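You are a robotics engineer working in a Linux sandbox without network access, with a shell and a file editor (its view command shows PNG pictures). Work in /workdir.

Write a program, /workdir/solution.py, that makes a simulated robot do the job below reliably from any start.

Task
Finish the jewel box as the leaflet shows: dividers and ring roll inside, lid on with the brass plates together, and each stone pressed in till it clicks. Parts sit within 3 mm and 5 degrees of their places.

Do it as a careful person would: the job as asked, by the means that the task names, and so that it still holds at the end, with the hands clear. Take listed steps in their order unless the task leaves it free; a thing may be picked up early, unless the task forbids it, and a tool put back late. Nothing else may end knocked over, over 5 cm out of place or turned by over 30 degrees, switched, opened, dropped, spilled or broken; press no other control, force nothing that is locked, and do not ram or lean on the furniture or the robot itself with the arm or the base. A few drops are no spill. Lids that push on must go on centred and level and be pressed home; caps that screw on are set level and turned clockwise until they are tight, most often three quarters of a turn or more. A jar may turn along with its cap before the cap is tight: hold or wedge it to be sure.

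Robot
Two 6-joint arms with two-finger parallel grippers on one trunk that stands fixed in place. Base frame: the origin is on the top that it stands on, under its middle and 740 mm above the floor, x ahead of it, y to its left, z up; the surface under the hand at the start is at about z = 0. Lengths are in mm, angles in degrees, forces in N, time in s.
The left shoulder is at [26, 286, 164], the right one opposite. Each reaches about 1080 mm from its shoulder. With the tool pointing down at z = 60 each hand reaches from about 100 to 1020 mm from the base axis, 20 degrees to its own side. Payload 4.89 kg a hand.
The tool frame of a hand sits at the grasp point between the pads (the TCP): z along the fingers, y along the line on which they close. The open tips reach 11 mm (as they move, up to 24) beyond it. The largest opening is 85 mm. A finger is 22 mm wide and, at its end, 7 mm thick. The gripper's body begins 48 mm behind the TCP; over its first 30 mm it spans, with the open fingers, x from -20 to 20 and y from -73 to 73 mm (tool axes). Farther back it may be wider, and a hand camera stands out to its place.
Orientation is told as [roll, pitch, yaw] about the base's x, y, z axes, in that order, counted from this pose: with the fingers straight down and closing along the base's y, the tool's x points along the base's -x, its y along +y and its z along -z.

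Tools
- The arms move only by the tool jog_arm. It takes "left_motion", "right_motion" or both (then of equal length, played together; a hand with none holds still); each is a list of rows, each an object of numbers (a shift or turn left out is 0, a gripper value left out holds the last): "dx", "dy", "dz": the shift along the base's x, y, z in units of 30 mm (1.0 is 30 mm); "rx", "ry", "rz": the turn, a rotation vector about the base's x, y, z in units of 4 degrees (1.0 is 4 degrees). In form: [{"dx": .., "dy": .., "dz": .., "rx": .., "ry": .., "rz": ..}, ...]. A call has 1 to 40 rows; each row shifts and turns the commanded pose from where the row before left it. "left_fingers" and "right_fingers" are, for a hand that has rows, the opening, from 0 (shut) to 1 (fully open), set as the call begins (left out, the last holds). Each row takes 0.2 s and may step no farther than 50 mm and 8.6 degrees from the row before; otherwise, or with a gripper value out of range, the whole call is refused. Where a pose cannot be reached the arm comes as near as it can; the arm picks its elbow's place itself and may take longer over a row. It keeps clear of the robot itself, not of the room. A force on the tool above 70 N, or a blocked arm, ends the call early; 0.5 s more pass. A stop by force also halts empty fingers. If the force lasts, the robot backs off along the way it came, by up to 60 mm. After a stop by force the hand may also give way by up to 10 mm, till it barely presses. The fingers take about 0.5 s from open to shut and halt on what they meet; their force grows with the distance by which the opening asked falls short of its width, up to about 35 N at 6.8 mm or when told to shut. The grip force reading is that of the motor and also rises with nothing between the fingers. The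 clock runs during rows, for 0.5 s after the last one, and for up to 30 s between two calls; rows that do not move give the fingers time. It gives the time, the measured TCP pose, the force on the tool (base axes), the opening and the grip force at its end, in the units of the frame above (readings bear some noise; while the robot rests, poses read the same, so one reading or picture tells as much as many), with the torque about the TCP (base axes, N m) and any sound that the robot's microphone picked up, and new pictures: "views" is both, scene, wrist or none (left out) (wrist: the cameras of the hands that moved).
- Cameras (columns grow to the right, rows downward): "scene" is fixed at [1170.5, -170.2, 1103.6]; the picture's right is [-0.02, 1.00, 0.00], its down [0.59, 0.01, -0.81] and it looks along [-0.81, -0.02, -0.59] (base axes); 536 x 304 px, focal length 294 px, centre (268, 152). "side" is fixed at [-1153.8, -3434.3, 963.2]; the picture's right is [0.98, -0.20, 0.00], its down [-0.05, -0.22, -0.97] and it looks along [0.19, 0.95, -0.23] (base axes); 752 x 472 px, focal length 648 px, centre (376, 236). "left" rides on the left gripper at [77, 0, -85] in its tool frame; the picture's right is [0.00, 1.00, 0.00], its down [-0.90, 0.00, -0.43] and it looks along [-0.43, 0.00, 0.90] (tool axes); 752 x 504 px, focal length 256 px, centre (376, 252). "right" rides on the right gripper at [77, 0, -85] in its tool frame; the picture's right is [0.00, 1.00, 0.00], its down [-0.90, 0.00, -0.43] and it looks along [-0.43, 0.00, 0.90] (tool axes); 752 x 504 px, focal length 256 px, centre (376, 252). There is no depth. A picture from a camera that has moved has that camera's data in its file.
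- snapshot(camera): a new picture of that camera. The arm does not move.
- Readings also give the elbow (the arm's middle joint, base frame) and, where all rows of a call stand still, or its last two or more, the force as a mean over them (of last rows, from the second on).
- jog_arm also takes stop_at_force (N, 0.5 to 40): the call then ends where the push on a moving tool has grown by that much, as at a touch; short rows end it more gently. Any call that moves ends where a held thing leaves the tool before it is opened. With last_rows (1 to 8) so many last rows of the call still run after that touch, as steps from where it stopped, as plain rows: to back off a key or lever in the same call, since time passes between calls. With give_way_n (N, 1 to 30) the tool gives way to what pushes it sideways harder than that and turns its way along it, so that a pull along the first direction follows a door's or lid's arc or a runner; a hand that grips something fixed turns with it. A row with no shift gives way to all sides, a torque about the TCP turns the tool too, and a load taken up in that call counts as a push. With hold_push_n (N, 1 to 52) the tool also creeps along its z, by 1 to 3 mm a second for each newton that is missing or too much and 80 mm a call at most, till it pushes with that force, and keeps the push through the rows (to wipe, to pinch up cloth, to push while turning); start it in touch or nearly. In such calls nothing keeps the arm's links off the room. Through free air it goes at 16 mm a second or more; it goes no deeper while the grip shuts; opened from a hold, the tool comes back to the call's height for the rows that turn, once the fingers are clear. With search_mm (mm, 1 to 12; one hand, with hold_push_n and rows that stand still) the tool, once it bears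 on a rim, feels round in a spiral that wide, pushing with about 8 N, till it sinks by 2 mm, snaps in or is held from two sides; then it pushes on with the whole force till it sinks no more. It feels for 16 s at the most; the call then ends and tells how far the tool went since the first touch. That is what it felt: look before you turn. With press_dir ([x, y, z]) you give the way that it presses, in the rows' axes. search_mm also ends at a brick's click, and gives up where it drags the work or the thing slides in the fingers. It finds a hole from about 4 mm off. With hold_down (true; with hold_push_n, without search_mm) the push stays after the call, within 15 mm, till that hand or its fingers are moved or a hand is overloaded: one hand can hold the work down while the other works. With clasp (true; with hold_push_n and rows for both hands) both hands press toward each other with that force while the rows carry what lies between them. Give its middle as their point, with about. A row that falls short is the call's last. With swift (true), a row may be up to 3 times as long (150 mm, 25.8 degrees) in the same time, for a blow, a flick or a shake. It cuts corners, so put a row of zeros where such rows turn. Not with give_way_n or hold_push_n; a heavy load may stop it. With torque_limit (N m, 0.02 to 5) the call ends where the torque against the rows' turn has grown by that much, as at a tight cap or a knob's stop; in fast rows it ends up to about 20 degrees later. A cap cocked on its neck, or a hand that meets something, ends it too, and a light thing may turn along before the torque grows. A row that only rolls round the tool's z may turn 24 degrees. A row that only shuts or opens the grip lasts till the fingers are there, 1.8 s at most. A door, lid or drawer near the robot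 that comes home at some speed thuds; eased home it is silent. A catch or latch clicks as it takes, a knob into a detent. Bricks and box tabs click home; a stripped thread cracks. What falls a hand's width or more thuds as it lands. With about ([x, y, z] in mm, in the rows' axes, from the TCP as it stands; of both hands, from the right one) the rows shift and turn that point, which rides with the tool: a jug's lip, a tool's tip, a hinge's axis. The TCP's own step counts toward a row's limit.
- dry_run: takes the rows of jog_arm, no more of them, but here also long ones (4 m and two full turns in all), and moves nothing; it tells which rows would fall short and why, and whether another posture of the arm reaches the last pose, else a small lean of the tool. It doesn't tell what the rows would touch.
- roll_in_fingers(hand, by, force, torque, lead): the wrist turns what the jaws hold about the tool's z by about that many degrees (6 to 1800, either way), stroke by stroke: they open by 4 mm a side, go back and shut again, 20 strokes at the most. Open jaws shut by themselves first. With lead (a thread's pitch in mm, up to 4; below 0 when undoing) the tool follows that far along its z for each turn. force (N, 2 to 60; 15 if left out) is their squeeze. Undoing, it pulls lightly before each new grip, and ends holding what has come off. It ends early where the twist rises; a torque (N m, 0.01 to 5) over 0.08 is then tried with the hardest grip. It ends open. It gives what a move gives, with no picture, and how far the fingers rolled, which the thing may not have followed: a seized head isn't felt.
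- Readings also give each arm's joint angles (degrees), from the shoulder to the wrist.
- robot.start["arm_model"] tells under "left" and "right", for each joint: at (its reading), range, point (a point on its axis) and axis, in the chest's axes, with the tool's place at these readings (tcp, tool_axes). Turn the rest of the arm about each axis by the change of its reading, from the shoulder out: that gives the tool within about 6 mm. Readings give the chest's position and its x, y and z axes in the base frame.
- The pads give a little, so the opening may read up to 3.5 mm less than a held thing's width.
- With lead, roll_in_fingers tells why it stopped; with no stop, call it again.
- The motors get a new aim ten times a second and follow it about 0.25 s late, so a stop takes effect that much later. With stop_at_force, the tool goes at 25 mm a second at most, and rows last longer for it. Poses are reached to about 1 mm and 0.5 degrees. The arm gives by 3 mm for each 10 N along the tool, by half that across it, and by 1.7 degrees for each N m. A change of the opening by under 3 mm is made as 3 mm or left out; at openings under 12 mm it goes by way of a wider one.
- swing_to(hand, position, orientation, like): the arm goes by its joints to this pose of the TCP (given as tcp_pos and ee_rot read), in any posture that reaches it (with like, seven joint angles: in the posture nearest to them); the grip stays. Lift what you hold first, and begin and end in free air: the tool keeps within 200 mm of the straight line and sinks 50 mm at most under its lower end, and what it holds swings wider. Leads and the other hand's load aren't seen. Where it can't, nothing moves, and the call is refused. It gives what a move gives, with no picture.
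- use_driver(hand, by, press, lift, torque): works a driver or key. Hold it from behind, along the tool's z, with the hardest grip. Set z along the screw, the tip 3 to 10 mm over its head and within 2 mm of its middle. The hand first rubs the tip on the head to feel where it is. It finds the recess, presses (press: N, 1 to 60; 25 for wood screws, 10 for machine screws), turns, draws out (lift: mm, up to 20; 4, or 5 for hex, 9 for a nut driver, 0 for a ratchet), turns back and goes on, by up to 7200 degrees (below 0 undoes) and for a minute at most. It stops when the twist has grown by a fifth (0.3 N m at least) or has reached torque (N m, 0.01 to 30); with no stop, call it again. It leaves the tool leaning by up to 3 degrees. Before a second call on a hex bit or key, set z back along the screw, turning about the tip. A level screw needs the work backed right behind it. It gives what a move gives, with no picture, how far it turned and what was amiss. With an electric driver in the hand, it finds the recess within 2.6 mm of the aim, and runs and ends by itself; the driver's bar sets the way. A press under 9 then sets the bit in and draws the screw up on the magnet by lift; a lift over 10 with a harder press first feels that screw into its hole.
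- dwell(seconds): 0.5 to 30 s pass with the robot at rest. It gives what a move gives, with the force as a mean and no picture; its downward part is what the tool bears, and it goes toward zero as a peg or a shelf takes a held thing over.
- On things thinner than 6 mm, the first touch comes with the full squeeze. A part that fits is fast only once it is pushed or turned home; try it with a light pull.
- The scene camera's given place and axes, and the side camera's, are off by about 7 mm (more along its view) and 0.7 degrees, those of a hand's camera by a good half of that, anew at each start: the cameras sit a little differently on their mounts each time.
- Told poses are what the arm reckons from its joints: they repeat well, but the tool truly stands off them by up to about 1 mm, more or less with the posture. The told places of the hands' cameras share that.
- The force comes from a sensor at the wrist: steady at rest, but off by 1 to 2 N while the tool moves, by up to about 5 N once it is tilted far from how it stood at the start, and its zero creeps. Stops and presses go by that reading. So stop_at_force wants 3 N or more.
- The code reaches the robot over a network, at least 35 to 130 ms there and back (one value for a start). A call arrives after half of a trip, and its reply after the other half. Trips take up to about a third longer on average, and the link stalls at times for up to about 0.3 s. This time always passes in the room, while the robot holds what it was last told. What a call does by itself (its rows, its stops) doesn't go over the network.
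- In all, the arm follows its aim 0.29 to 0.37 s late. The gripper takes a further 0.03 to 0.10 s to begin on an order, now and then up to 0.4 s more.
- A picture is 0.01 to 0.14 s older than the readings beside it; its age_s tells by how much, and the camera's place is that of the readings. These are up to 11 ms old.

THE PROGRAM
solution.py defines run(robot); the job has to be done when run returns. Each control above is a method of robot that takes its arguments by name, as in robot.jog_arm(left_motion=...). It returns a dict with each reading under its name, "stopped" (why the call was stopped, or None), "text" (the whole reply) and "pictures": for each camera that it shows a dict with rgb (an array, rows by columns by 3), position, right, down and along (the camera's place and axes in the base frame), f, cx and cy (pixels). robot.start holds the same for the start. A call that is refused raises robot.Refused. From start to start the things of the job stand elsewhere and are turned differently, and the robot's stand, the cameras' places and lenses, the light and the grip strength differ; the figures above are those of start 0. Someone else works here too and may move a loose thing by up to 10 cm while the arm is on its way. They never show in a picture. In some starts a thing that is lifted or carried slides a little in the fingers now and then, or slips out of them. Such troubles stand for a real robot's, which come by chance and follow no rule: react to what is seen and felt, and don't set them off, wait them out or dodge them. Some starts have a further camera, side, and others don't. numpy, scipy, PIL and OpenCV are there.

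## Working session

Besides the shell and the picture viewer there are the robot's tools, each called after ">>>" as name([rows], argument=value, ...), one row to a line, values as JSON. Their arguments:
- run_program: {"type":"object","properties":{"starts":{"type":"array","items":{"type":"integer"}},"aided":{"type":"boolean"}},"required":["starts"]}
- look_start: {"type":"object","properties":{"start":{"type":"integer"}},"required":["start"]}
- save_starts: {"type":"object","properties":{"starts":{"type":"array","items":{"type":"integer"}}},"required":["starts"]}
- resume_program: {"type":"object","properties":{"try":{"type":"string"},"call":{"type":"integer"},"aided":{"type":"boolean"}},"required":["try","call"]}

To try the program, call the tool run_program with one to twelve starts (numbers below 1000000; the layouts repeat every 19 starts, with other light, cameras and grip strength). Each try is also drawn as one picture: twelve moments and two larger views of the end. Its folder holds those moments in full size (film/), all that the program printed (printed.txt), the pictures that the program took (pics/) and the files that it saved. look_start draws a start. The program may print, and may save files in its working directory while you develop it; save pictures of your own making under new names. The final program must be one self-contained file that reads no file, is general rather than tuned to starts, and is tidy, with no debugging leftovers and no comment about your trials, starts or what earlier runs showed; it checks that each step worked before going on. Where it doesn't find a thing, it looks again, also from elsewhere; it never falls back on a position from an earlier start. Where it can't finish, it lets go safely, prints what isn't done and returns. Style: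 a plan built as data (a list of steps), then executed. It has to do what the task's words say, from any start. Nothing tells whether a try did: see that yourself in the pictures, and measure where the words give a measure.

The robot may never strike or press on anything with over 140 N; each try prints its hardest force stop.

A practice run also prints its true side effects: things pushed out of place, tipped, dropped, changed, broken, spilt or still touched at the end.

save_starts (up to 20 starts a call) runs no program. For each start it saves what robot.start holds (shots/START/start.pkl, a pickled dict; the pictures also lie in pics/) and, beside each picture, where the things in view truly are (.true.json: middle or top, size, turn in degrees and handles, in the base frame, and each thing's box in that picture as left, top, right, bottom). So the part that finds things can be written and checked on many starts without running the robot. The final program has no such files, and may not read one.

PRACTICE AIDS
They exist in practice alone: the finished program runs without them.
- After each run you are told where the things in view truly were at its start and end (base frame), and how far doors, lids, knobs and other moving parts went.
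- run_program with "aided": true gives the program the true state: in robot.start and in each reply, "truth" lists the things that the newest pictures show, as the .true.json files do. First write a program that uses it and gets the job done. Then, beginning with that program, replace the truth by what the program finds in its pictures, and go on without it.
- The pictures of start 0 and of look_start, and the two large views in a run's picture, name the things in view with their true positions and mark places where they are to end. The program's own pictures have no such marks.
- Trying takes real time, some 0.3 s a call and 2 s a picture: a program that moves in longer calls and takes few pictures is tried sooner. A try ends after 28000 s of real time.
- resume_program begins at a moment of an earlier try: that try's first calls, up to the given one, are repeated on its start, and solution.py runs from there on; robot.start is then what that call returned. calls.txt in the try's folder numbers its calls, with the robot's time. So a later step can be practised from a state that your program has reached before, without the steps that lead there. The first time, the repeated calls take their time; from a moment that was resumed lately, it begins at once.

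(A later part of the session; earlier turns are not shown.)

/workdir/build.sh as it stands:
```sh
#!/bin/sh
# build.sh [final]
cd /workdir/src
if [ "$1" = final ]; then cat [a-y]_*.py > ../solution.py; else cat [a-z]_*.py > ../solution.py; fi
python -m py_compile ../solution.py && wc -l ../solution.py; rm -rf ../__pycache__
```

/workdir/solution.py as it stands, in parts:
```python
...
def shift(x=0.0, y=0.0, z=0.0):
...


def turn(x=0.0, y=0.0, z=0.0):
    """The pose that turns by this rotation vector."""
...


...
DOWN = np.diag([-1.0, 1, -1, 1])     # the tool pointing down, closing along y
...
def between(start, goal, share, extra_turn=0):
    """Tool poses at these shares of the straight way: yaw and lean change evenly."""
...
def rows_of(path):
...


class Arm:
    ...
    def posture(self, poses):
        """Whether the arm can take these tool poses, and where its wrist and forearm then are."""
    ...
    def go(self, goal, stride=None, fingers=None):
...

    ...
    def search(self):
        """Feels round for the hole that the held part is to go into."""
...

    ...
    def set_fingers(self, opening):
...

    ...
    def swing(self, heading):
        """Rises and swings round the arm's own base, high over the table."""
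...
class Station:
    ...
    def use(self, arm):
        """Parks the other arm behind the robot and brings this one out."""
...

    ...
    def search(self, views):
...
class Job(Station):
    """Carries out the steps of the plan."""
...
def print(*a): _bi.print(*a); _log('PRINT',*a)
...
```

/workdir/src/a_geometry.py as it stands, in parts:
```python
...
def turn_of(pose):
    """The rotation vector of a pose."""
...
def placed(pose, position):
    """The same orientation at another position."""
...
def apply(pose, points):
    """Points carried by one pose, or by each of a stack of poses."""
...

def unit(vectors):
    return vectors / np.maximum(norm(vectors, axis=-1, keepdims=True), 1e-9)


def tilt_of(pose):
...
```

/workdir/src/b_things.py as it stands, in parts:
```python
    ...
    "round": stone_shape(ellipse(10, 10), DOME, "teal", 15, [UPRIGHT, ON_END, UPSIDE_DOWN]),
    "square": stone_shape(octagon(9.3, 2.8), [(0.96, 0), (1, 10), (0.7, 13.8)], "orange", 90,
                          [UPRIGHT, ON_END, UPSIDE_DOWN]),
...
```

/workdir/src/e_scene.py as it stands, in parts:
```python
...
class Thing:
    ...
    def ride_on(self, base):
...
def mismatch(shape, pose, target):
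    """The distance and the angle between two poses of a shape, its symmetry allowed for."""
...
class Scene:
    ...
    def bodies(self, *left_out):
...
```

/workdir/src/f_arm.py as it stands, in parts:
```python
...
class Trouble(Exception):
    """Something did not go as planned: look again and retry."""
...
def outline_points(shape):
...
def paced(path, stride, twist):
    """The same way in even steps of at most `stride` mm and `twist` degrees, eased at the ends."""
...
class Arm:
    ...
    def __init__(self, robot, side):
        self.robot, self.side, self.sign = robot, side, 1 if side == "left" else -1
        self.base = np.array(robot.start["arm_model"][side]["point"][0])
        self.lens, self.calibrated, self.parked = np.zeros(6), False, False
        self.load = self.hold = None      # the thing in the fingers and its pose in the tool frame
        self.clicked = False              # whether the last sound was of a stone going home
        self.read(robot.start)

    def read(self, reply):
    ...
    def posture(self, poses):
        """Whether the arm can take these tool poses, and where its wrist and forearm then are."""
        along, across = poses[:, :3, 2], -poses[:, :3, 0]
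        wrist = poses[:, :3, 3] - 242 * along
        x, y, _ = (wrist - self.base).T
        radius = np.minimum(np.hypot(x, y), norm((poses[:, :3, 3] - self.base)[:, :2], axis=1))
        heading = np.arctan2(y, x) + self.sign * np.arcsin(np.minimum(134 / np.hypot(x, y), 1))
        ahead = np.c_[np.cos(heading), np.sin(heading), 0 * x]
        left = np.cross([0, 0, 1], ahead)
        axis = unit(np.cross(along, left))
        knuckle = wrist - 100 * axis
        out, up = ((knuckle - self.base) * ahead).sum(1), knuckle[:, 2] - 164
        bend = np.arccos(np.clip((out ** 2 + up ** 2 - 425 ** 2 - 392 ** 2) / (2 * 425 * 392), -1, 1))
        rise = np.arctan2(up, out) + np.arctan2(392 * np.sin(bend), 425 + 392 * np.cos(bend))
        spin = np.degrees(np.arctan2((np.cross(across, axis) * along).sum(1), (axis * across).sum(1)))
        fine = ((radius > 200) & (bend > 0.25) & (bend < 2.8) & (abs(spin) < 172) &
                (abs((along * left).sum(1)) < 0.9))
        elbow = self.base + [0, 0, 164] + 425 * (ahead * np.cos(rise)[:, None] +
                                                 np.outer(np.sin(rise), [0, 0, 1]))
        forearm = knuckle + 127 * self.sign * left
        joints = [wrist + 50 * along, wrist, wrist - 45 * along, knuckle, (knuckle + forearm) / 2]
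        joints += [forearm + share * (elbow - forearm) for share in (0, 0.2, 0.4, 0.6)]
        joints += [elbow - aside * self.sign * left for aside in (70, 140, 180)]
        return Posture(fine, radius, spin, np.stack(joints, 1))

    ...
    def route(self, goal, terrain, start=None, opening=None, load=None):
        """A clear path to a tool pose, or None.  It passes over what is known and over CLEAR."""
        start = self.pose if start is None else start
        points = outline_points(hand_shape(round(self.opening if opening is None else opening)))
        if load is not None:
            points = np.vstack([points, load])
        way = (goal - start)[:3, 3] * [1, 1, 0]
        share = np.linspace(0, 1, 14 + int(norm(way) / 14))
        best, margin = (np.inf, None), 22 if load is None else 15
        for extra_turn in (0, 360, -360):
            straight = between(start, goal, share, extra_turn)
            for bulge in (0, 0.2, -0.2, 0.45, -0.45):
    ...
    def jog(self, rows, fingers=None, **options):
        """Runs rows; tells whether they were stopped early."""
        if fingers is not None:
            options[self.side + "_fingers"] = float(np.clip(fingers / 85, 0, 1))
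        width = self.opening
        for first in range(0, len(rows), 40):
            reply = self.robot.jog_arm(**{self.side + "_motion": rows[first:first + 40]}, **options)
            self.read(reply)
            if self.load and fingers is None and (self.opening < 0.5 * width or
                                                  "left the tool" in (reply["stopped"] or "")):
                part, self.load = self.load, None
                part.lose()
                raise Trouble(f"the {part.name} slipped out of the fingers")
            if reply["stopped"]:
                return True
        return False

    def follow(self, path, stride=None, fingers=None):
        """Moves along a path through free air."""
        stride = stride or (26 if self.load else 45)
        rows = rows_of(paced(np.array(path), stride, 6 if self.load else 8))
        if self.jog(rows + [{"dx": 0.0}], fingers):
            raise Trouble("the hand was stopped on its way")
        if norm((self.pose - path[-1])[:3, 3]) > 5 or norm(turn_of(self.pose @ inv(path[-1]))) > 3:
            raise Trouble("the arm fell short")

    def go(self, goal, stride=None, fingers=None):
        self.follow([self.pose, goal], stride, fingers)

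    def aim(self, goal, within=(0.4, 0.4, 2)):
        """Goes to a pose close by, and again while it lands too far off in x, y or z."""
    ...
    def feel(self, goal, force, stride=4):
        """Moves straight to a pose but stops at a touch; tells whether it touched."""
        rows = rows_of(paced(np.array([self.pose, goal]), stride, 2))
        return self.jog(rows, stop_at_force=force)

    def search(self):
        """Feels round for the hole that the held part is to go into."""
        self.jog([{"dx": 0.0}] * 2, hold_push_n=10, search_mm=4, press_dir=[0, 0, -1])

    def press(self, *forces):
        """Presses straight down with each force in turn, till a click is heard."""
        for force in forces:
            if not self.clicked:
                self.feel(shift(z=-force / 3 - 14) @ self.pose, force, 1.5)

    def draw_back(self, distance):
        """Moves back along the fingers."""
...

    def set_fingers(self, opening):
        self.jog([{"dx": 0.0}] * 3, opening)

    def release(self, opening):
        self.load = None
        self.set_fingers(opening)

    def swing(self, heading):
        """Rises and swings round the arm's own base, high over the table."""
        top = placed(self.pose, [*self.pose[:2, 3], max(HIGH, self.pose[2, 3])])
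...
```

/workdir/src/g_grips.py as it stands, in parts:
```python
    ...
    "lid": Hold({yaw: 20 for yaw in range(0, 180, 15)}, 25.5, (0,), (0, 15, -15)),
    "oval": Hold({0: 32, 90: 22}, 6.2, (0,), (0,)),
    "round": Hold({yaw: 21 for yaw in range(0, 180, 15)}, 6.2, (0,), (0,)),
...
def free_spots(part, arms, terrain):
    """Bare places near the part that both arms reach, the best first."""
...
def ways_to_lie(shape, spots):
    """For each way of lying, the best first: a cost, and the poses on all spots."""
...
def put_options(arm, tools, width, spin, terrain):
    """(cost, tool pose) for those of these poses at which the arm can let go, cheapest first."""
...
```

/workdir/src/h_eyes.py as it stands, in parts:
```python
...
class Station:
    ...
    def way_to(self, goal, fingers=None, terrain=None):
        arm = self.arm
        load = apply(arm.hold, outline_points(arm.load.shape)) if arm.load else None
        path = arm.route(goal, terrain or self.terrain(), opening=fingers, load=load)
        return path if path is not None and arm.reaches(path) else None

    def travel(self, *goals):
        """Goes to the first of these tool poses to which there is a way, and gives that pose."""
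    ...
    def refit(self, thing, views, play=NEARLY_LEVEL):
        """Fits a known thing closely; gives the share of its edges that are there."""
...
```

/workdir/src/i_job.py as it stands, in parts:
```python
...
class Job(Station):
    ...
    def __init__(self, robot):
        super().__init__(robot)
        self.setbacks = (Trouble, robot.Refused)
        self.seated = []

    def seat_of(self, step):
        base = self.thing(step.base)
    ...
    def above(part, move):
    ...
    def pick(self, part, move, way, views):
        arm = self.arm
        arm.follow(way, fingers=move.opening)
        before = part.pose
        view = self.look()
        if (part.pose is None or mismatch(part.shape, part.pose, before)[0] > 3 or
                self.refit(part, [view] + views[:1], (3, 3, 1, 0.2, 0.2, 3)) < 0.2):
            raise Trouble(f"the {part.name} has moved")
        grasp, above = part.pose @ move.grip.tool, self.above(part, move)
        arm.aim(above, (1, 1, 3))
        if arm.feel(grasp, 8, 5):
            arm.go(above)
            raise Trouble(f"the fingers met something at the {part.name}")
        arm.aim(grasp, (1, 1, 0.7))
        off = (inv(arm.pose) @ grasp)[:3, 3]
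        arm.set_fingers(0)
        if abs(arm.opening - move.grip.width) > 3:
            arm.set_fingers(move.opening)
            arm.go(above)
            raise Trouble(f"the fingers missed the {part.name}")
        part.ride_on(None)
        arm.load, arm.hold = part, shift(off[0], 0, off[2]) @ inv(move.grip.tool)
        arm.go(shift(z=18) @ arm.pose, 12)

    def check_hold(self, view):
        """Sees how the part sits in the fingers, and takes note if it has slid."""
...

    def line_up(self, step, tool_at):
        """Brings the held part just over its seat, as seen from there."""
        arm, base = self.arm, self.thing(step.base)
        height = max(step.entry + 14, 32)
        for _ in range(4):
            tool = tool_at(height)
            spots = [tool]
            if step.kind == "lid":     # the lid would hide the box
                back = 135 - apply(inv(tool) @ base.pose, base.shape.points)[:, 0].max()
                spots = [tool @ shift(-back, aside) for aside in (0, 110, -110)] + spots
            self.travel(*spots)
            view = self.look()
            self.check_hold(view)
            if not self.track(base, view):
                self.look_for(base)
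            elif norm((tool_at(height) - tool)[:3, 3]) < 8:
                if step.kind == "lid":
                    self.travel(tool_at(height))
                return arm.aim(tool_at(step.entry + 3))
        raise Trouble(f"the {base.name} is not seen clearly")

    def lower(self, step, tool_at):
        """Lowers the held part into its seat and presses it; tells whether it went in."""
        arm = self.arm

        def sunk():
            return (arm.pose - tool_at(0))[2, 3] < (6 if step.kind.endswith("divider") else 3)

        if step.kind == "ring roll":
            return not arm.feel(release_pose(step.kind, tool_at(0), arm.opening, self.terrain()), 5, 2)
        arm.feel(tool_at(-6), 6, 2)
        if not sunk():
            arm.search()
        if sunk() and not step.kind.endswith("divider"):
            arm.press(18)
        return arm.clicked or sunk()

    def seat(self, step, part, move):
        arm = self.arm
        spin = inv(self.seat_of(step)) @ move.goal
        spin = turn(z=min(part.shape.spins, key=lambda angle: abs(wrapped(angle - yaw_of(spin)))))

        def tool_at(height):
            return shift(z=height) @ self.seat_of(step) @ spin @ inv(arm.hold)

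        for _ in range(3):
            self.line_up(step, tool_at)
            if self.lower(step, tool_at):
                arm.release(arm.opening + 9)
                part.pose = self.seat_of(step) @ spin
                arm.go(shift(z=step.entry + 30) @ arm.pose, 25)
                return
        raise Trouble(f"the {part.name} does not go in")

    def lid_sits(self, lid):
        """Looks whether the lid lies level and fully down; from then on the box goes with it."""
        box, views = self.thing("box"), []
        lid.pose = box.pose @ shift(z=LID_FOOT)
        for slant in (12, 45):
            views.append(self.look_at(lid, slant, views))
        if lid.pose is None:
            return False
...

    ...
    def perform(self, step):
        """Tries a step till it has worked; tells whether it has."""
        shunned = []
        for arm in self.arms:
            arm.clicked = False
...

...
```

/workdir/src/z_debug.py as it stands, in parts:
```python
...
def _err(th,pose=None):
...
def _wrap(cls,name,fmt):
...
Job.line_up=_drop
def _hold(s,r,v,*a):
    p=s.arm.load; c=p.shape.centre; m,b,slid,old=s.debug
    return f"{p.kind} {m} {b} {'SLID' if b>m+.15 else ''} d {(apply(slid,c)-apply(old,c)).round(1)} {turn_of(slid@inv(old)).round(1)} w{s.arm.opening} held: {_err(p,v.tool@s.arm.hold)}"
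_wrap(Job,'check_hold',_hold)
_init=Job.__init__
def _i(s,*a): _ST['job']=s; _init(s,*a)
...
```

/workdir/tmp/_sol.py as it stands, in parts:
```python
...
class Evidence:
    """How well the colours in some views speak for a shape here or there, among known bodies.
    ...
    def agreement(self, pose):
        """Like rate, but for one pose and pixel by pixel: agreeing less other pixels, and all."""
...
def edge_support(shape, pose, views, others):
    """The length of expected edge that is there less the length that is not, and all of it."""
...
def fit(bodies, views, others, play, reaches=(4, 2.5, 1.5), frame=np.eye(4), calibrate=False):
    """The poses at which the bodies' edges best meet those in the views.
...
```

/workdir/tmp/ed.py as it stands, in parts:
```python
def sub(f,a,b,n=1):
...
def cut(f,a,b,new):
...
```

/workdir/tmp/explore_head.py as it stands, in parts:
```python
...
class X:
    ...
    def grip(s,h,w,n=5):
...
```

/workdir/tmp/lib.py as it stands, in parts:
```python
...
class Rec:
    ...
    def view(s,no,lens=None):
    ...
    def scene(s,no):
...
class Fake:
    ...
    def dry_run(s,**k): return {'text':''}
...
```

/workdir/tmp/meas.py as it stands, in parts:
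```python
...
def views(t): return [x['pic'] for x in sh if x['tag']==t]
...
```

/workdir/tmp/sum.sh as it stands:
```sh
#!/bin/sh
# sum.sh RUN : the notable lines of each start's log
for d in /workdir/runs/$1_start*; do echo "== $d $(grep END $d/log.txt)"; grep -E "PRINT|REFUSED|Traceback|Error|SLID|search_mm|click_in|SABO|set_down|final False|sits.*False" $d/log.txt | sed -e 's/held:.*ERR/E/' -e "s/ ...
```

View /workdir/runs/013_start1/film.png

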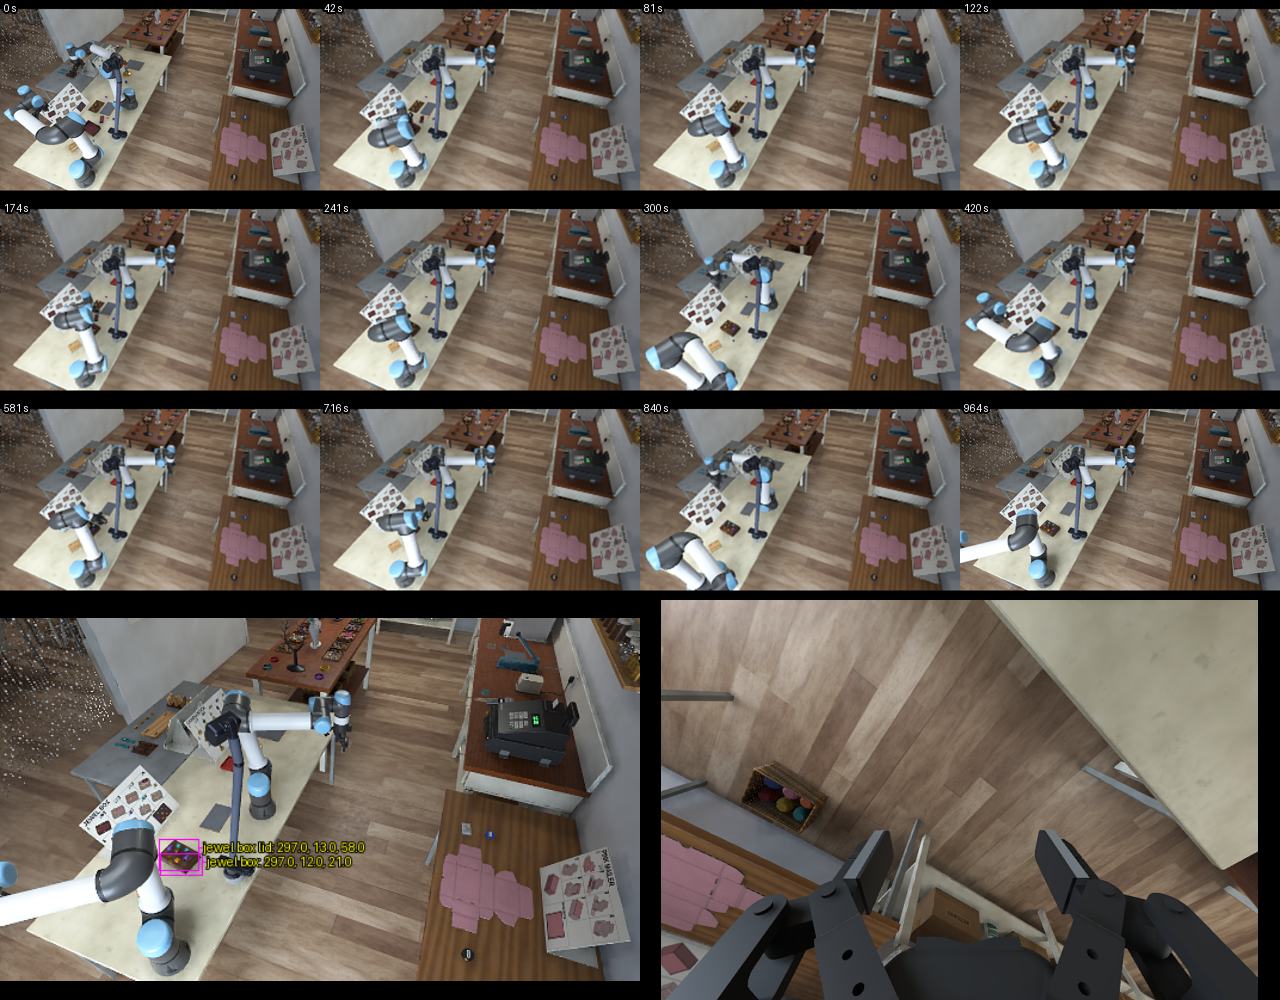

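```bash
cd /workdir; cat > tmp/exp_reach.py <<'E'

import re
def run(robot):
    job=Job(robot); L,R=job.arms; f=open('out.txt','w')
    def probe(arm,centre,phi,z,lean,yaw):
        rs=np.linspace(270,100,35)
        def pose(r,z): return shift(*centre)@turn(z=phi)@shift(r,0,z)@turn(y=lean)@turn(z=yaw)@DOWN
        goal=pose(330,max(z,120)); ok=None
        for extra in (0,360,-360):
            p=between(arm.pose,goal,np.linspace(0,1,30),extra); po=arm.posture(p)
            if abs(po.spin).max()<172 and abs(np.diff(po.spin)).max()<90: ok=p; break
        if ok is None: return '   -'
        path=np.array([*ok[[0,8,15,22,29]],*[pose(r,z) for r in rs]])
        try: t=robot.dry_run(**{arm.side+'_motion':rows_of(path)})['text']
        except robot.Refused as e: return ' ref'
        m=re.search(r'fall short: rows? (\d+)',t)
        if not m: return ' 100'
        k=int(m.group(1))-5; why=re.search(r'\(row \d+: ([^;]*)',t); whys.add(why.group(1) if why else t[:80])
        return f'{rs[k]:4.0f}' if k>=0 else ' pre'
    whys=set()
    job.use(R); R.swing(0); R.set_fingers(40)
    yaws=list(range(-180,180,30))
    print('own: yaw',' '.join(f'{y:4d}' for y in yaws),file=f)
    for z in (15,110):
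      for lean in (0,15,30,45):
        print('z',z,'lean',lean,' '.join(probe(R,R.base,10,z,lean,y) for y in yaws),file=f,flush=True)
    job.use(L); L.set_fingers(40); L.go(shift(400,-100,300)@turn(z=-40)@DOWN)
    for phi in (70,35,0):
      for z,lean in ((15,0),(15,25),(110,0),(200,0)):
        print('other phi',phi,'z',z,'lean',lean,' '.join(probe(L,R.base,phi,z,lean,y) for y in yaws),file=f,flush=True)
    print(whys,file=f)
E
./build.sh final; cat tmp/exp_reach.py >> solution.py
```

```text
1828 ../solution.py
```

>>> run_program(starts=[1], aided=true)

```text
start 1: the program ran to its end; ended at 54 s after 237 calls; force stops 0; side effects: none; picture: runs/014_start1/film.png
truly, at the start (base frame, mm): jewel box middle [293.0, 8.0, 21.0], turned 170.0 degrees; short divider middle [304.0, 227.0, 17.0], turned -121.0 degrees; long divider middle [349.0, 201.0, 17.0], turned -121.0 degrees; ring roll middle [256.0, -126.0, 12.0], turned -64.0 degrees; jewel box lid middle [407.0, -260.0, 23.0], turned -92.0 degrees; oval stone middle [390.0, -426.0, 8.0], turned 83.0 degrees; oval stone middle [149.0, -177.0, 8.0], turned -174.0 degrees; round stone middle [159.0, -262.0, 8.0], turned 56.0 degrees; round stone middle [198.0, 110.0, 8.0], turned 116.0 degrees; square stone middle [245.0, -450.0, 7.0], turned -19.0 degrees; square stone middle [212.0, -168.0, 7.0], turned -1.0 degrees; leaflet middle [606.0, -76.0, 133.0], turned -88.0 degrees; divider rack middle [327.0, 214.0, 6.0], turned -121.0 degrees
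truly, at the end (base frame, mm): jewel box middle [293.0, 8.0, 21.0], turned 170.0 degrees; short divider middle [304.0, 227.0, 17.0], turned -121.0 degrees; long divider middle [349.0, 201.0, 17.0], turned -121.0 degrees; ring roll middle [256.0, -126.0, 12.0], turned -64.0 degrees; jewel box lid middle [407.0, -260.0, 23.0], turned -92.0 degrees; oval stone middle [390.0, -426.0, 8.0], turned 83.0 degrees; oval stone middle [149.0, -177.0, 8.0], turned -174.0 degrees; round stone middle [159.0, -262.0, 8.0], turned 56.0 degrees; round stone middle [198.0, 110.0, 8.0], turned 116.0 degrees; square stone middle [245.0, -450.0, 7.0], turned -19.0 degrees; square stone middle [212.0, -168.0, 7.0], turned -1.0 degrees; leaflet middle [606.0, -76.0, 133.0], turned -88.0 degrees; stone board middle [270.0, -282.0, 3.0], turned -89.0 degrees; divider rack middle [327.0, 214.0, 6.0], turned -121.0 degrees
```

```bash
cd /workdir; cat runs/014_start1/out.txt
```

```text
own: yaw -180 -150 -120  -90  -60  -30    0   30   60   90  120  150
z 15 lean 0  255  255  255  255  255  255  255  255  255  255  255    -
z 15 lean 15  180  180  180  180  180  180  180  175  175  175  175  225
z 15 lean 30  115  115  115  125  135  140  115  115  115  125  125  145
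z 15 lean 45  100  100  115  125  120  110  100  100  115  125  125  110
z 110 lean 0  185  200  200  185  210  210  185  200  200  185  190    -
z 110 lean 15  150  160  160  150  165  165  150  160  160  140  140  225
z 110 lean 30  125  130  125  120  125  115  125  130  125  115  110  145
z 110 lean 45  100  100  110  110  110  100  100  100  110  110  110  100
other phi 70 z 15 lean 0  125  125  145  160  155  145  165  150  145  160  155  130
other phi 70 z 15 lean 25  100  110  120  135  130  115  115  110    -  135  130  115
other phi 70 z 110 lean 0  115  115  125  135  130  135  155  145  130  135  130  115
other phi 70 z 200 lean 0  100  100  100  100  100  100  100  105  100  100  100  100
other phi 35 z 15 lean 0  130  130  155  160  140  145  165  155  155    -  140  125
other phi 35 z 15 lean 25  100  115  130  135  120  105  120  115  130    -  120  105
other phi 35 z 110 lean 0  125  130  130  140  140  135  165  155  130    -  140  120
other phi 35 z 200 lean 0  100  100  105  115  110  100  100  100  105    -  110  100
other phi 0 z 15 lean 0  145  145  150  160  155  150  170  155  160  160    -  145
other phi 0 z 15 lean 25  pre  pre  pre  pre  pre  pre  pre  pre  pre  pre  pre  pre
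other phi 0 z 110 lean 0  140  140  140  155  150  150  175  185  185  155    -  135
other phi 0 z 200 lean 0  pre  pre  pre  pre  pre  pre  pre  pre  pre  pre    -  pre
{'the arm would meet the other arm', 'joint 3 at its end (1 is at the shoulder)', "the arm would meet the robot's body", 'joint 6 at its end (1 is at the shoulder)'}
```

```bash
cd /workdir/tmp; cat > e1.py <<'E'
from ed import *
# things
sub('b_things.py','[(0.96, 0), (1, 10), (0.7, 13.8)]','[(0.96, 0), (1, 7), (0.64, 13.8)]')
sub('g_grips.py','6.2, (0,), (0,))','4.4, (0,), (0,))',0)
# arm
sub('f_arm.py','''radius = np.minimum(np.hypot(x, y), norm((poses[:, :3, 3] - self.base)[:, :2], axis=1))''','''radius = np.minimum(np.hypot(x, y), norm((wrist + 112 * along - self.base)[:, :2], axis=1))''')
sub('f_arm.py','(radius > 200)','(radius > 210)')
sub('f_arm.py','''        self.read(robot.start)
''','''        self.dead_ends = []               # tool poses that the arm has failed to get to
        self.read(robot.start)
''')
sub('f_arm.py','''        start = self.pose if start is None else start
''','''        if any(near(goal, pose, 15, 10) for pose in self.dead_ends):
            return None
        start = self.pose if start is None else start
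''')
sub('a_geometry.py','''def unit(vectors):''','''def near(pose, other, distance, angle):
    return norm((pose - other)[:3, 3]) < distance and norm(turn_of(pose @ inv(other))) < angle


def unit(vectors):''')
sub('f_arm.py','''        """Runs rows; tells whether they were stopped early."""''','''        """Runs rows; tells why they were stopped early, if they were."""''')
sub('f_arm.py','''            if reply["stopped"]:
                return True
        return False
''','''            if reply["stopped"]:
                return reply["stopped"]
        return None
''')
cut('f_arm.py','''        if self.jog(rows + [{"dx": 0.0}], fingers):''','''    def go(self''','''        stopped = self.jog(rows + [{"dx": 0.0}], fingers)
        if stopped or not near(self.pose, path[-1], 5, 3):
            if not stopped or "blocked" in stopped:
                self.dead_ends.append(path[-1])
            self.rise(40)
            raise Trouble("the hand was stopped on its way" if stopped else "the arm fell short")

''')
sub('f_arm.py','''        return self.jog(rows, stop_at_force=force)''','''        return bool(self.jog(rows, stop_at_force=force))''')
cut('f_arm.py','''    def search(self):''','''    def press(''','''    def wiggle(self):
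        """Bears lightly on what the held part has met, and circles so that it can drop into its seat."""
        sizes = np.r_[0, np.linspace(0.25, 1, 36), 0.4, 0]
        self.jog(rows_of(np.array([
            shift(2 * size * np.cos(0.8 * k), 2 * size * np.sin(0.8 * k)) @
            placed(turn(z=size * np.sin(1.3 * k)) @ self.pose, self.pose[:3, 3])
            for k, size in enumerate(sizes)])), hold_push_n=4, press_dir=[0, 0, -1])

''')
sub('f_arm.py','''    def set_fingers(''','''    def rise(self, distance):
        self.jog(rows_of(paced(np.array([self.pose, shift(z=distance) @ self.pose]), 12, 8)))

    def set_fingers(''')
sub('h_eyes.py','''        load = apply(arm.hold, outline_points(arm.load.shape)) if arm.load else None
''','''        load = None
        if arm.load:      # it may have swung in the fingers
            load = np.vstack([apply(turn(y=swing) @ arm.hold, outline_points(arm.load.shape)[::2])
                              for swing in (-12, 0, 12)])
''')
# job
cut('i_job.py','''        if (part.pose is None or mismatch(part.shape, part.pose, before)[0] > 3 or''','''    def line_up(''','''        play = 3, 3, 0.01 if tilt_of(before) < 1 else 1, 0.2, 0.2, 3
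        if (part.pose is None or mismatch(part.shape, part.pose, before)[0] > 3 or
                self.refit(part, [view] + views[:1], play) < 0.2):
            raise Trouble(f"the {part.name} has moved")
        grasp = part.pose @ move.grip.tool
        arm.aim(self.above(part, move), (1, 1, 3))
        if arm.feel(grasp, 8, 5):
            arm.draw_back(40)
            raise Trouble(f"the fingers met something at the {part.name}")
        arm.aim(grasp, (1, 1, 0.7))
        off = (inv(arm.pose) @ grasp)[:3, 3]
        arm.set_fingers(0)
        if abs(arm.opening - move.grip.width) > 3:
            arm.set_fingers(move.opening)
            arm.draw_back(40)
            raise Trouble(f"the fingers missed the {part.name}")
        part.ride_on(None)
        arm.load, arm.hold = part, shift(off[0], 0, off[2]) @ inv(move.grip.tool)
        arm.rise(18)

    def has_slid(self, view):
        """Whether the held part shows elsewhere in the fingers than where it was gripped."""
        arm, part = self.arm, self.arm.load
        shape, others, swivels = part.shape, self.scene.bodies(part), part.kind == "lid"
        evidence, play = Evidence(shape, [view], others), (2, 0.3, 0.01, 0.01, 0.01, 4 if swivels else 0.1)

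        def trial(slide):
            pose = fit([(shape, view.tool @ slide @ arm.hold)], [view], others, play, frame=view.tool)[0]
            support, length = edge_support(shape, pose, [view], others)
            colour, area = evidence.agreement(pose)
            return support / max(length, 1) + 0.5 * colour / max(area, 1), inv(view.tool) @ pose

        slides = [shift(x) for x in (0, 3, -3, 6, -6)] + [turn(z=yaw) for yaw in (5, -5)] * swivels
        merit, hold = max(map(trial, slides), key=lambda trial: trial[0])
        self.debug = merit, hold
        return not near(hold @ shift(*shape.centre), arm.hold @ shift(*shape.centre), 2, 1.5)

    def set_down(self):
        """Sets the held part down on a bare spot, as nearly upright as the grip allows."""
        arm, part, terrain = self.arm, self.arm.load, self.terrain()
        spin, tools = arm.posture(arm.pose[None]).spin, []
        for _, variants in ways_to_lie(part.shape, free_spots(part, self.arms, terrain)):
            options = [option for goals in variants
                       for option in put_options(arm, goals @ inv(arm.hold), arm.opening, spin, terrain)]
            tools += [tool for _, tool in sorted(options, key=lambda option: option[0])[:12]]
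        goal = shift(z=-28) @ self.travel(*(shift(z=28) @ tool for tool in tools))
        arm.feel(shift(z=-6) @ goal, 4, 2)
        if (arm.pose - goal)[2, 3] > 2:      # one end has come down first
            arm.feel(shift(z=-4) @ goal, 14, 2)
        arm.release(arm.opening + 10)
        arm.draw_back(45)

''')
sub('i_job.py','''            self.check_hold(view)
''','''            if self.doubts < 3 and self.has_slid(view):
                self.doubts += 1
                raise Trouble(f"the {arm.load.name} has slid in the fingers")
''')
sub('i_job.py','''                return arm.aim(tool_at(step.entry + 3))''','''                return arm.aim(tool_at(step.entry + 7))''')
cut('i_job.py','''        arm.feel(tool_at(-6), 6, 2)''','''        if sunk() and not step''','''        for wiggles_left in (2, 1, 0):
            arm.feel(placed(arm.pose, [*arm.pose[:2, 3], tool_at(-6)[2, 3]]), 5, 2)
            if sunk() or not wiggles_left:
                break
            arm.wiggle()
''')
cut('i_job.py','''        for _ in range(3):
            self.line_up''','''    def lid_sits''','''        for _ in range(2):
            self.line_up(step, tool_at)
            went_in = self.lower(step, tool_at)
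            if went_in:
                arm.release(arm.opening + 9)
                part.pose = self.seat_of(step) @ spin
            arm.rise((tool_at(step.entry + 30) - arm.pose)[2, 3])
            if went_in:
                return
        raise Trouble(f"the {part.name} does not go in")

''')
sub('i_job.py','''        self.seated = []
''','''        self.seated = []
        self.doubts = 0      # how often the present part has seemed to slide
''')
sub('i_job.py','''        shunned = []
''','''        shunned, self.doubts = [], 0
''')
cut('z_debug.py','def _hold(','_init=Job','''def _hold(s,r,v,*a):
    p=s.arm.load; c=p.shape.centre; m,slid=s.debug; old=s.arm.hold
    return f"{p.kind} {m:.2f} {'SLID' if r else ''} d {(apply(slid,c)-apply(old,c))[0]:.1f} {turn_of(slid@inv(old))[2]:.1f} w{s.arm.opening} held: {_err(p,v.tool@s.arm.hold)}"
_wrap(Job,'has_slid',_hold)
''')
E
python e1.py; cd ..; sed -i 's/search_mm|click_in/hold_push|click_in/' tmp/sum.sh; ./build.sh; grep -n "near" src/e_scene.py | head; cd tmp; OMP_NUM_THREADS=1 python t_hold3.py | grep square
```

```text
1931 ../solution.py
136:    def spots(self, thing, evidence, terrain, near, reach):
139:        low, high = WORKTOP if near is None else np.clip(near[:2] + [[-reach], [reach]], *WORKTOP)
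154:    def find(self, thing, views, near=None, reach=170):
158:        for spot in self.spots(thing, evidence, thing.ground(others), near, reach):
square 13/0/83:-0.5(0.21) 13/0/87:-0.1(0.31) 13/1/91:-1.1(0.26) 13/4/62:-0.7(0.55) 13/4/66:-0.6(0.49)
```

```bash
cd /workdir; sed -i 's/^def near(/def alike(/' src/a_geometry.py; sed -i 's/\bnear(/alike(/g' src/f_arm.py src/i_job.py; grep -n "alike" src/*.py; ./build.sh
```

```text
src/a_geometry.py:59:def alike(pose, other, distance, angle):
src/f_arm.py:115:        if any(alike(goal, pose, 15, 10) for pose in self.dead_ends):
src/f_arm.py:177:        if stopped or not alike(self.pose, path[-1], 5, 3):
src/i_job.py:113:        return not alike(hold @ shift(*shape.centre), arm.hold @ shift(*shape.centre), 2, 1.5)
1931 ../solution.py
```

>>> run_program(starts=[1,4,9,8,12,13], aided=true)

```text
start 1: the program ran to its end; ended at 708 s after 463 calls; force stops 0; side effects: none; picture: runs/015_start1/film.png
truly, at the start (base frame, mm): jewel box middle [293.0, 8.0, 21.0], turned 170.0 degrees; short divider middle [304.0, 227.0, 17.0], turned -121.0 degrees; long divider middle [349.0, 201.0, 17.0], turned -121.0 degrees; ring roll middle [256.0, -126.0, 12.0], turned -64.0 degrees; jewel box lid middle [407.0, -260.0, 23.0], turned -92.0 degrees; oval stone middle [390.0, -426.0, 8.0], turned 83.0 degrees; oval stone middle [149.0, -177.0, 8.0], turned -174.0 degrees; round stone middle [159.0, -262.0, 8.0], turned 56.0 degrees; round stone middle [198.0, 110.0, 8.0], turned 116.0 degrees; square stone middle [245.0, -450.0, 7.0], turned -19.0 degrees; square stone middle [212.0, -168.0, 7.0], turned -1.0 degrees; leaflet middle [606.0, -76.0, 133.0], turned -88.0 degrees; divider rack middle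 [327.0, 214.0, 6.0], turned -121.0 degrees
truly, at the end (base frame, mm): jewel box middle [293.0, 9.0, 21.0], turned 170.0 degrees; short divider middle [314.0, 5.0, 21.0], turned -100.0 degrees; long divider middle [292.0, 9.0, 21.0], turned 170.0 degrees; ring roll middle [262.0, -11.0, 20.0], turned -10.0 degrees; jewel box lid middle [292.0, 10.0, 58.0], turned 170.0 degrees; oval stone middle [346.0, 0.0, 60.0], turned 168.0 degrees; oval stone middle [238.0, 19.0, 60.0], turned 172.0 degrees; round stone middle [313.0, -26.0, 60.0], turned 85.0 degrees; round stone middle [260.0, -17.0, 60.0], turned 85.0 degrees; square stone middle [324.0, 37.0, 59.0], turned 80.0 degrees; square stone middle [271.0, 46.0, 59.0], turned -100.0 degrees; scrap tray middle [415.0, -690.0, 11.0], turned -90.0 degrees; candle cup middle [355.0, -890.0, 189.0], turned -90.0 degrees; drip pan middle [355.0, -890.0, 170.0], turned -90.0 degrees; purple cone bead middle [355.0, -890.0, 153.0], turned -90.0 degrees; cracked bead middle [285.0, -730.0, 15.0], turned -90.0 degrees
round: the round stone slipped out of the fingers
square: the fingers met something at the square stone
square: the square stone slipped out of the fingers
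square: the square stone cannot be looked at
The box is finished.

start 4: the program ran to its end; ended at 755 s after 474 calls; force stops 0; side effects: none; picture: runs/015_start4/film.png
truly, at the start (base frame, mm): jewel box middle [335.0, 82.0, 21.0], turned -95.0 degrees; short divider middle [370.0, 347.0, 17.0], turned -59.0 degrees; long divider middle [414.0, 374.0, 17.0], turned -59.0 degrees; ring roll middle [171.0, 283.0, 12.0], turned -41.0 degrees; jewel box lid middle [564.0, -168.0, 23.0], turned 75.0 degrees; oval stone middle [428.0, -46.0, 8.0], turned 14.0 degrees; round stone middle [341.0, 237.0, 8.0], turned 32.0 degrees; square stone middle [447.0, 74.0, 7.0], turned 55.0 degrees; leaflet middle [596.0, 193.0, 133.0], turned -89.0 degrees; divider rack middle [392.0, 361.0, 6.0], turned -59.0 degrees; stone board middle [273.0, -140.0, 3.0], turned -90.0 degrees
truly, at the end (base frame, mm): jewel box middle [334.0, 83.0, 21.0], turned -95.0 degrees; short divider middle [336.0, 104.0, 21.0], turned -5.0 degrees; long divider middle [334.0, 82.0, 21.0], turned -95.0 degrees; jewel box lid middle [333.0, 82.0, 58.0], turned -95.0 degrees; oval stone middle [338.0, 137.0, 60.0], turned 87.0 degrees; oval stone middle [329.0, 27.0, 60.0], turned -96.0 degrees; round stone middle [368.0, 106.0, 60.0], turned 54.0 degrees; round stone middle [363.0, 52.0, 60.0], turned 35.0 degrees; square stone middle [304.0, 112.0, 59.0], turned 85.0 degrees; square stone middle [299.0, 58.0, 59.0], turned 85.0 degrees; divider rack middle [391.0, 360.0, 6.0], turned -59.0 degrees
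ring roll: the ring roll slipped out of the fingers
lid: the fingers missed the lid
lid: the lid has slid in the fingers
round: the round stone does not go in
The box is finished.

start 9: the program ran to its end; ended at 424 s after 308 calls; force stops 0; side effects: none; picture: runs/015_start9/film.png
truly, at the start (base frame, mm): jewel box middle [366.0, 76.0, 21.0], turned 171.0 degrees; short divider middle [341.0, 245.0, 17.0], turned -87.0 degrees; long divider middle [393.0, 248.0, 17.0], turned -87.0 degrees; ring roll middle [161.0, 147.0, 12.0], turned -12.0 degrees; jewel box lid middle [428.0, -250.0, 23.0], turned -100.0 degrees; oval stone middle [353.0, -29.0, 8.0], turned -12.0 degrees; oval stone middle [135.0, -136.0, 12.0], turned -83.0 degrees; round stone middle [329.0, -74.0, 8.0], turned -170.0 degrees; round stone middle [295.0, -24.0, 8.0], turned 151.0 degrees; leaflet middle [617.0, 30.0, 133.0], turned -90.0 degrees; divider rack middle [367.0, 246.0, 6.0], turned -87.0 degrees; stone board middle [203.0, -184.0, 3.0], turned -85.0 degrees
truly, at the end (base frame, mm): jewel box middle [367.0, 76.0, 21.0], turned 171.0 degrees; short divider middle [389.0, 72.0, 21.0], turned -99.0 degrees; long divider middle [367.0, 75.0, 21.0], turned 171.0 degrees; ring roll middle [337.0, 54.0, 20.0], turned -9.0 degrees; jewel box lid middle [367.0, 75.0, 58.0], turned 171.0 degrees; oval stone middle [312.0, 84.0, 60.0], turned -8.0 degrees; oval stone middle [421.0, 66.0, 60.0], turned -9.0 degrees; round stone middle [388.0, 39.0, 60.0], turned -152.0 degrees; round stone middle [335.0, 48.0, 60.0], turned 158.0 degrees; square stone middle [345.0, 111.0, 59.0], turned -10.0 degrees; square stone middle [399.0, 102.0, 59.0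], turned -99.0 degrees
oval: the fingers missed the oval stone
The box is finished.

start 8: the program ran to its end; ended at 470 s after 302 calls; force stops 0; side effects: none; picture: runs/015_start8/film.png
truly, at the start (base frame, mm): jewel box middle [384.0, 87.0, 21.0], turned -11.0 degrees; short divider middle [390.0, 278.0, 17.0], turned -58.0 degrees; long divider middle [434.0, 306.0, 17.0], turned -58.0 degrees; ring roll middle [154.0, 264.0, 12.0], turned 113.0 degrees; jewel box lid middle [411.0, -188.0, 23.0], turned -88.0 degrees; oval stone middle [329.0, 188.0, 8.0], turned -98.0 degrees; oval stone middle [169.0, -299.0, 8.0], turned -52.0 degrees; round stone middle [112.0, 62.0, 8.0], turned -55.0 degrees; round stone middle [220.0, 89.0, 8.0], turned 154.0 degrees; square stone middle [210.0, -29.0, 7.0], turned 134.0 degrees; square stone middle [389.0, -64.0, 7.0], turned 126.0 degrees; leaflet middle [608.0, 35.0, 133.0], turned -91.0 degrees; stone board middle [273.0, -190.0, 3.0], turned -90.0 degrees; divider rack middle [412.0, 292.0, 6.0], turned -58.0 degrees
truly, at the end (base frame, mm): jewel box middle [383.0, 86.0, 21.0], turned -9.0 degrees; short divider middle [362.0, 90.0, 21.0], turned -99.0 degrees; long divider middle [383.0, 86.0, 21.0], turned -9.0 degrees; ring roll middle [413.0, 106.0, 20.0], turned -10.0 degrees; jewel box lid middle [384.0, 85.0, 58.0], turned -9.0 degrees; oval stone middle [438.0, 76.0, 60.0], turned 172.0 degrees; oval stone middle [329.0, 94.0, 60.0], turned -9.0 degrees; round stone middle [362.0, 121.0, 60.0], turned -25.0 degrees; round stone middle [416.0, 112.0, 60.0], turned 177.0 degrees; square stone middle [352.0, 58.0, 59.0], turned 171.0 degrees; square stone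 middle [405.0, 49.0, 59.0], turned 171.0 degrees; divider rack middle [412.0, 292.0, 6.0], turned -58.0 degrees
The box is finished.

start 12: the program ran to its end; ended at 501 s after 310 calls; force stops 0; side effects: none; picture: runs/015_start12/film.png
truly, at the start (base frame, mm): jewel box middle [193.0, 265.0, 21.0], turned 158.0 degrees; short divider middle [395.0, 210.0, 17.0], turned -93.0 degrees; long divider middle [447.0, 208.0, 17.0], turned -93.0 degrees; ring roll middle [173.0, 92.0, 12.0], turned 121.0 degrees; jewel box lid middle [430.0, -320.0, 23.0], turned 109.0 degrees; oval stone middle [417.0, -51.0, 8.0], turned -32.0 degrees; oval stone middle [318.0, 54.0, 8.0], turned -133.0 degrees; round stone middle [230.0, -21.0, 8.0], turned 46.0 degrees; square stone middle [344.0, 105.0, 7.0], turned 58.0 degrees; square stone middle [274.0, -9.0, 7.0], turned -142.0 degrees; leaflet middle [617.0, 30.0, 133.0], turned -90.0 degrees; divider rack middle [421.0, 209.0, 6.0], turned -93.0 degrees
truly, at the end (base frame, mm): jewel box middle [192.0, 269.0, 21.0], turned 158.0 degrees; short divider middle [213.0, 260.0, 21.0], turned -112.0 degrees; long divider middle [193.0, 269.0, 21.0], turned 158.0 degrees; jewel box lid middle [192.0, 270.0, 58.0], turned 158.0 degrees; oval stone middle [243.0, 249.0, 60.0], turned -22.0 degrees; oval stone middle [141.0, 290.0, 60.0], turned -22.0 degrees; round stone middle [205.0, 230.0, 60.0], turned -13.0 degrees; round stone middle [155.0, 250.0, 60.0], turned 68.0 degrees; square stone middle [179.0, 309.0, 59.0], turned 68.0 degrees; square stone middle [229.0, 289.0, 59.0], turned -112.0 degrees; candle cup middle [355.0, -790.0, 189.0], turned -90.0 degrees; drip pan middle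 [355.0, -790.0, 170.0], turned -90.0 degrees; purple cone bead middle [355.0, -790.0, 153.0], turned -90.0 degrees; scrap tray middle [415.0, -590.0, 11.0], turned -90.0 degrees; leaflet middle [617.0, -790.0, 133.0], turned -90.0 degrees; cracked bead middle [285.0, -630.0, 15.0], turned -90.0 degrees
The box is finished.

start 13: the program ran to its end; ended at 969 s after 575 calls; force stops 0; side effects: none; picture: runs/015_start13/film.png
truly, at the start (base frame, mm): jewel box middle [240.0, 153.0, 21.0], turned 81.0 degrees; short divider middle [314.0, 346.0, 17.0], turned -91.0 degrees; long divider middle [366.0, 344.0, 17.0], turned -91.0 degrees; ring roll middle [355.0, 111.0, 12.0], turned 93.0 degrees; jewel box lid middle [319.0, -146.0, 23.0], turned -87.0 degrees; oval stone middle [35.0, 99.0, 8.0], turned 131.0 degrees; oval stone middle [237.0, 20.0, 8.0], turned 106.0 degrees; leaflet middle [505.0, 106.0, 133.0], turned -88.0 degrees; divider rack middle [340.0, 345.0, 6.0], turned -91.0 degrees
truly, at the end (base frame, mm): jewel box middle [243.0, 155.0, 21.0], turned 82.0 degrees; short divider middle [240.0, 133.0, 21.0], turned 172.0 degrees; long divider middle [243.0, 155.0, 21.0], turned 82.0 degrees; ring roll middle [223.0, 184.0, 20.0], turned 82.0 degrees; jewel box lid middle [244.0, 155.0, 58.0], turned 82.0 degrees; oval stone middle [236.0, 100.0, 60.0], turned -98.0 degrees; oval stone middle [252.0, 209.0, 60.0], turned 81.0 degrees; round stone middle [216.0, 186.0, 60.0], turned 41.0 degrees; round stone middle [209.0, 132.0, 60.0], turned 88.0 degrees; leaflet middle [517.0, -740.0, 133.0], turned -90.0 degrees; candle cup middle [255.0, -740.0, 189.0], turned -90.0 degrees; drip pan middle [255.0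, -740.0, 170.0], turned -90.0 degrees; purple cone bead middle [255.0, -740.0, 153.0], turned -90.0 degrees; scrap tray middle [315.0, -540.0, 11.0], turned -90.0 degrees; leaflet middle [721.0, -740.0, 133.0], turned 90.0 degrees; candlestick foot middle [255.0, -740.0, 88.0], turned -90.0 degrees
Not done: square
```

```bash
cd /workdir; tmp/sum.sh 015 170 30
```

```text
== /workdir/runs/015_start1 [463 p83 t708] END cpu 35 wall 659
[162 p32 t236] click_in True
[197 p40 t308]    SEARCH [345.9, -0.5, 83.5] F [0.3, 0.4, 3.5] w 21.9   
[213 p41 t329] click_in True
[235 p44 t354] PRINT round: the round stone slipped out of the fingers
[298 p55 t448] choose_move square left cost 419 final False open 37 tooltilt 45
[310 p56 t476] set_down tooltilt 45
[317 p58 t481] choose_move square left cost 284 final False open 37 tooltilt 45
[322 p59 t490] PRINT square: the fingers met something at the square stone
[329 p61 t495] choose_move square left cost 283 final False open 37 tooltilt 45
[340 p62 t513] PRINT square: the square stone slipped out of the fingers
[350 p65 t521] choose_move square left cost 418 final False open 37 tooltilt 45
[361 p66 t544] set_down tooltilt 45
[368 p68 t549] choose_move square left cost 286 final False open 37 tooltilt 45
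[382 p69 t576] set_down tooltilt 45
[388 p71 t581] PRINT square: the square stone cannot be looked at
[425 p77 t644] choose_move square right cost 253 final False open 37 tooltilt 30
[435 p78 t666] set_down tooltilt 30
[463 p83 t708] PRINT The box is finished.
== /workdir/runs/015_start12 [310 p57 t501] END cpu 27 wall 471
[76 p16 t121]    SEARCH [197.9, 263.7, 48.1] F [-0.9, 0.8, 4.7] w 6.0   
[168 p35 t269]    SEARCH [140.7, 287.2, 82.9] F [-1.5, -0.7, 5.3] w 22.0   
[216 p43 t339]    SEARCH [154.5, 250.0, 83.4] F [-0.9, -0.6, 3.9] w 20.8   
[310 p57 t501] PRINT The box is finished.
== /workdir/runs/015_start13 [575 p99 t969] END cpu 44 wall 896
[72 p16 t139]    SEARCH [243.4, 168.5, 46.5] F [-1.5, -0.6, 0.2] w 6.0   
[172 p35 t283]    SEARCH [233.7, 100.9, 82.7] F [-1.4, 0.3, 4.2] w 22.0   
[261 p51 t411] choose_move square right cost 236 final False open 37 tooltilt 15
[272 p52 t432] set_down tooltilt 15
[279 p54 t436] choose_move square right cost 414 final False open 37 tooltilt 45
[290 p55 t462] set_down tooltilt 45
[297 p57 t469] choose_move square right cost 282 final False open 37 tooltilt 45
[307 p58 t496] set_down tooltilt 45
[314 p60 t501] choose_move square right cost 414 final False open 37 tooltilt 45
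[332 p61 t536] set_down tooltilt 45
[339 p63 t544] choose_move square right cost 282 final False open 37 tooltilt 45
[349 p64 t570] set_down tooltilt 45
[356 p66 t576] choose_move square right cost 414 final False open 37 tooltilt 45
[369 p67 t604] set_down tooltilt 45
[376 p69 t611] choose_move square right cost 282 final False open 37 tooltilt 45
[387 p70 t640] set_down tooltilt 45
[394 p72 t645] choose_move square right cost 414 final False open 37 tooltilt 45
[411 p73 t678] set_down tooltilt 45
[418 p75 t686] choose_move square right cost 282 final False open 37 tooltilt 45
[435 p76 t722] set_down tooltilt 45
[442 p78 t727] choose_move square right cost 414 final False open 37 tooltilt 45
[453 p79 t752] set_down tooltilt 45
[460 p81 t760] choose_move square right cost 282 final False open 37 tooltilt 45
[470 p82 t786] set_down tooltilt 45
[477 p84 t792] choose_move square right cost 414 final False open 37 tooltilt 45
[488 p85 t817] set_down tooltilt 45
[495 p87 t824] choose_move square right cost 282 final False open 37 tooltilt 45
[505 p88 t851] set_down tooltilt 45
[512 p90 t857] choose_move square right cost 414 final False open 37 tooltilt 45
[524 p91 t883] set_down tooltilt 45
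== /workdir/runs/015_start4 [474 p80 t755] END cpu 36 wall 741
[109 p24 t183] PRINT ring roll: the ring roll slipped out of the fingers
[119 p27 t190] choose_move ring roll right cost 396 final False open 42 tooltilt 30
[137 p28 t222] set_down tooltilt 60
[144 p30 t228] choose_move ring roll right cost 364 final False open 54 tooltilt 15
[158 p31 t254] set_down tooltilt 15
[168 p33 t280] choose_move ring roll left cost 249 final False open 54 tooltilt 30
[186 p34 t313] set_down tooltilt 60
[223 p41 t367] PRINT lid: the fingers missed the lid
[239 p44 t391] has_slid lid 0.63 SLID d -0.2 -3.1 w20.0 E [-0.4, -0.3, 0.4] y-3.2 trueT0
[239 p44 t391] PRINT lid: the lid has slid in the fingers
[244 p44 t404] set_down tooltilt 0
[268 p47 t444]    SEARCH [333.8, 81.4, 88.1] F [-1.2, -0.7, 3.7] w 20.0   
[270 p47 t454]    SEARCH [334.4, 81.8, 87.8] F [-1.0, 0.9, 1.0] w 20.0   
[338 p58 t540] click_in True
[360 p62 t574]    SEARCH [363.1, 53.1, 85.3] F [-1.6, 0.2, 3.6] w 20.4   
[362 p62 t583]    SEARCH [362.9, 53.2, 85.2] F [-0.8, -0.3, 5.6] w 20.4   
[370 p63 t600]    SEARCH [363.0, 53.6, 85.4] F [-1.3, 1.9, 4.1] w 20.4   
[372 p63 t609]    SEARCH [362.9, 53.6, 85.4] F [0.3, 0.7, 3.5] w 20.4   
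[374 p63 t612] PRINT round: the round stone does not go in
[379 p63 t622] set_down tooltilt 0
[474 p80 t755] PRINT The box is finished.
== /workdir/runs/015_start8 [302 p55 t470] END cpu 27 wall 430
[302 p55 t470] PRINT The box is finished.
== /workdir/runs/015_start9 [308 p57 t424] END cpu 29 wall 420
[71 p16 t121]    SEARCH [351.4, 77.8, 44.9] F [-2.0, -0.3, 3.4] w 6.1   
[166 p33 t237] choose_move oval left cost 252 final False open 49 tooltilt 32
[173 p34 t249] PRINT oval: the fingers missed the oval stone
[203 p39 t288] click_in True
[308 p57 t424] PRINT The box is finished.
```

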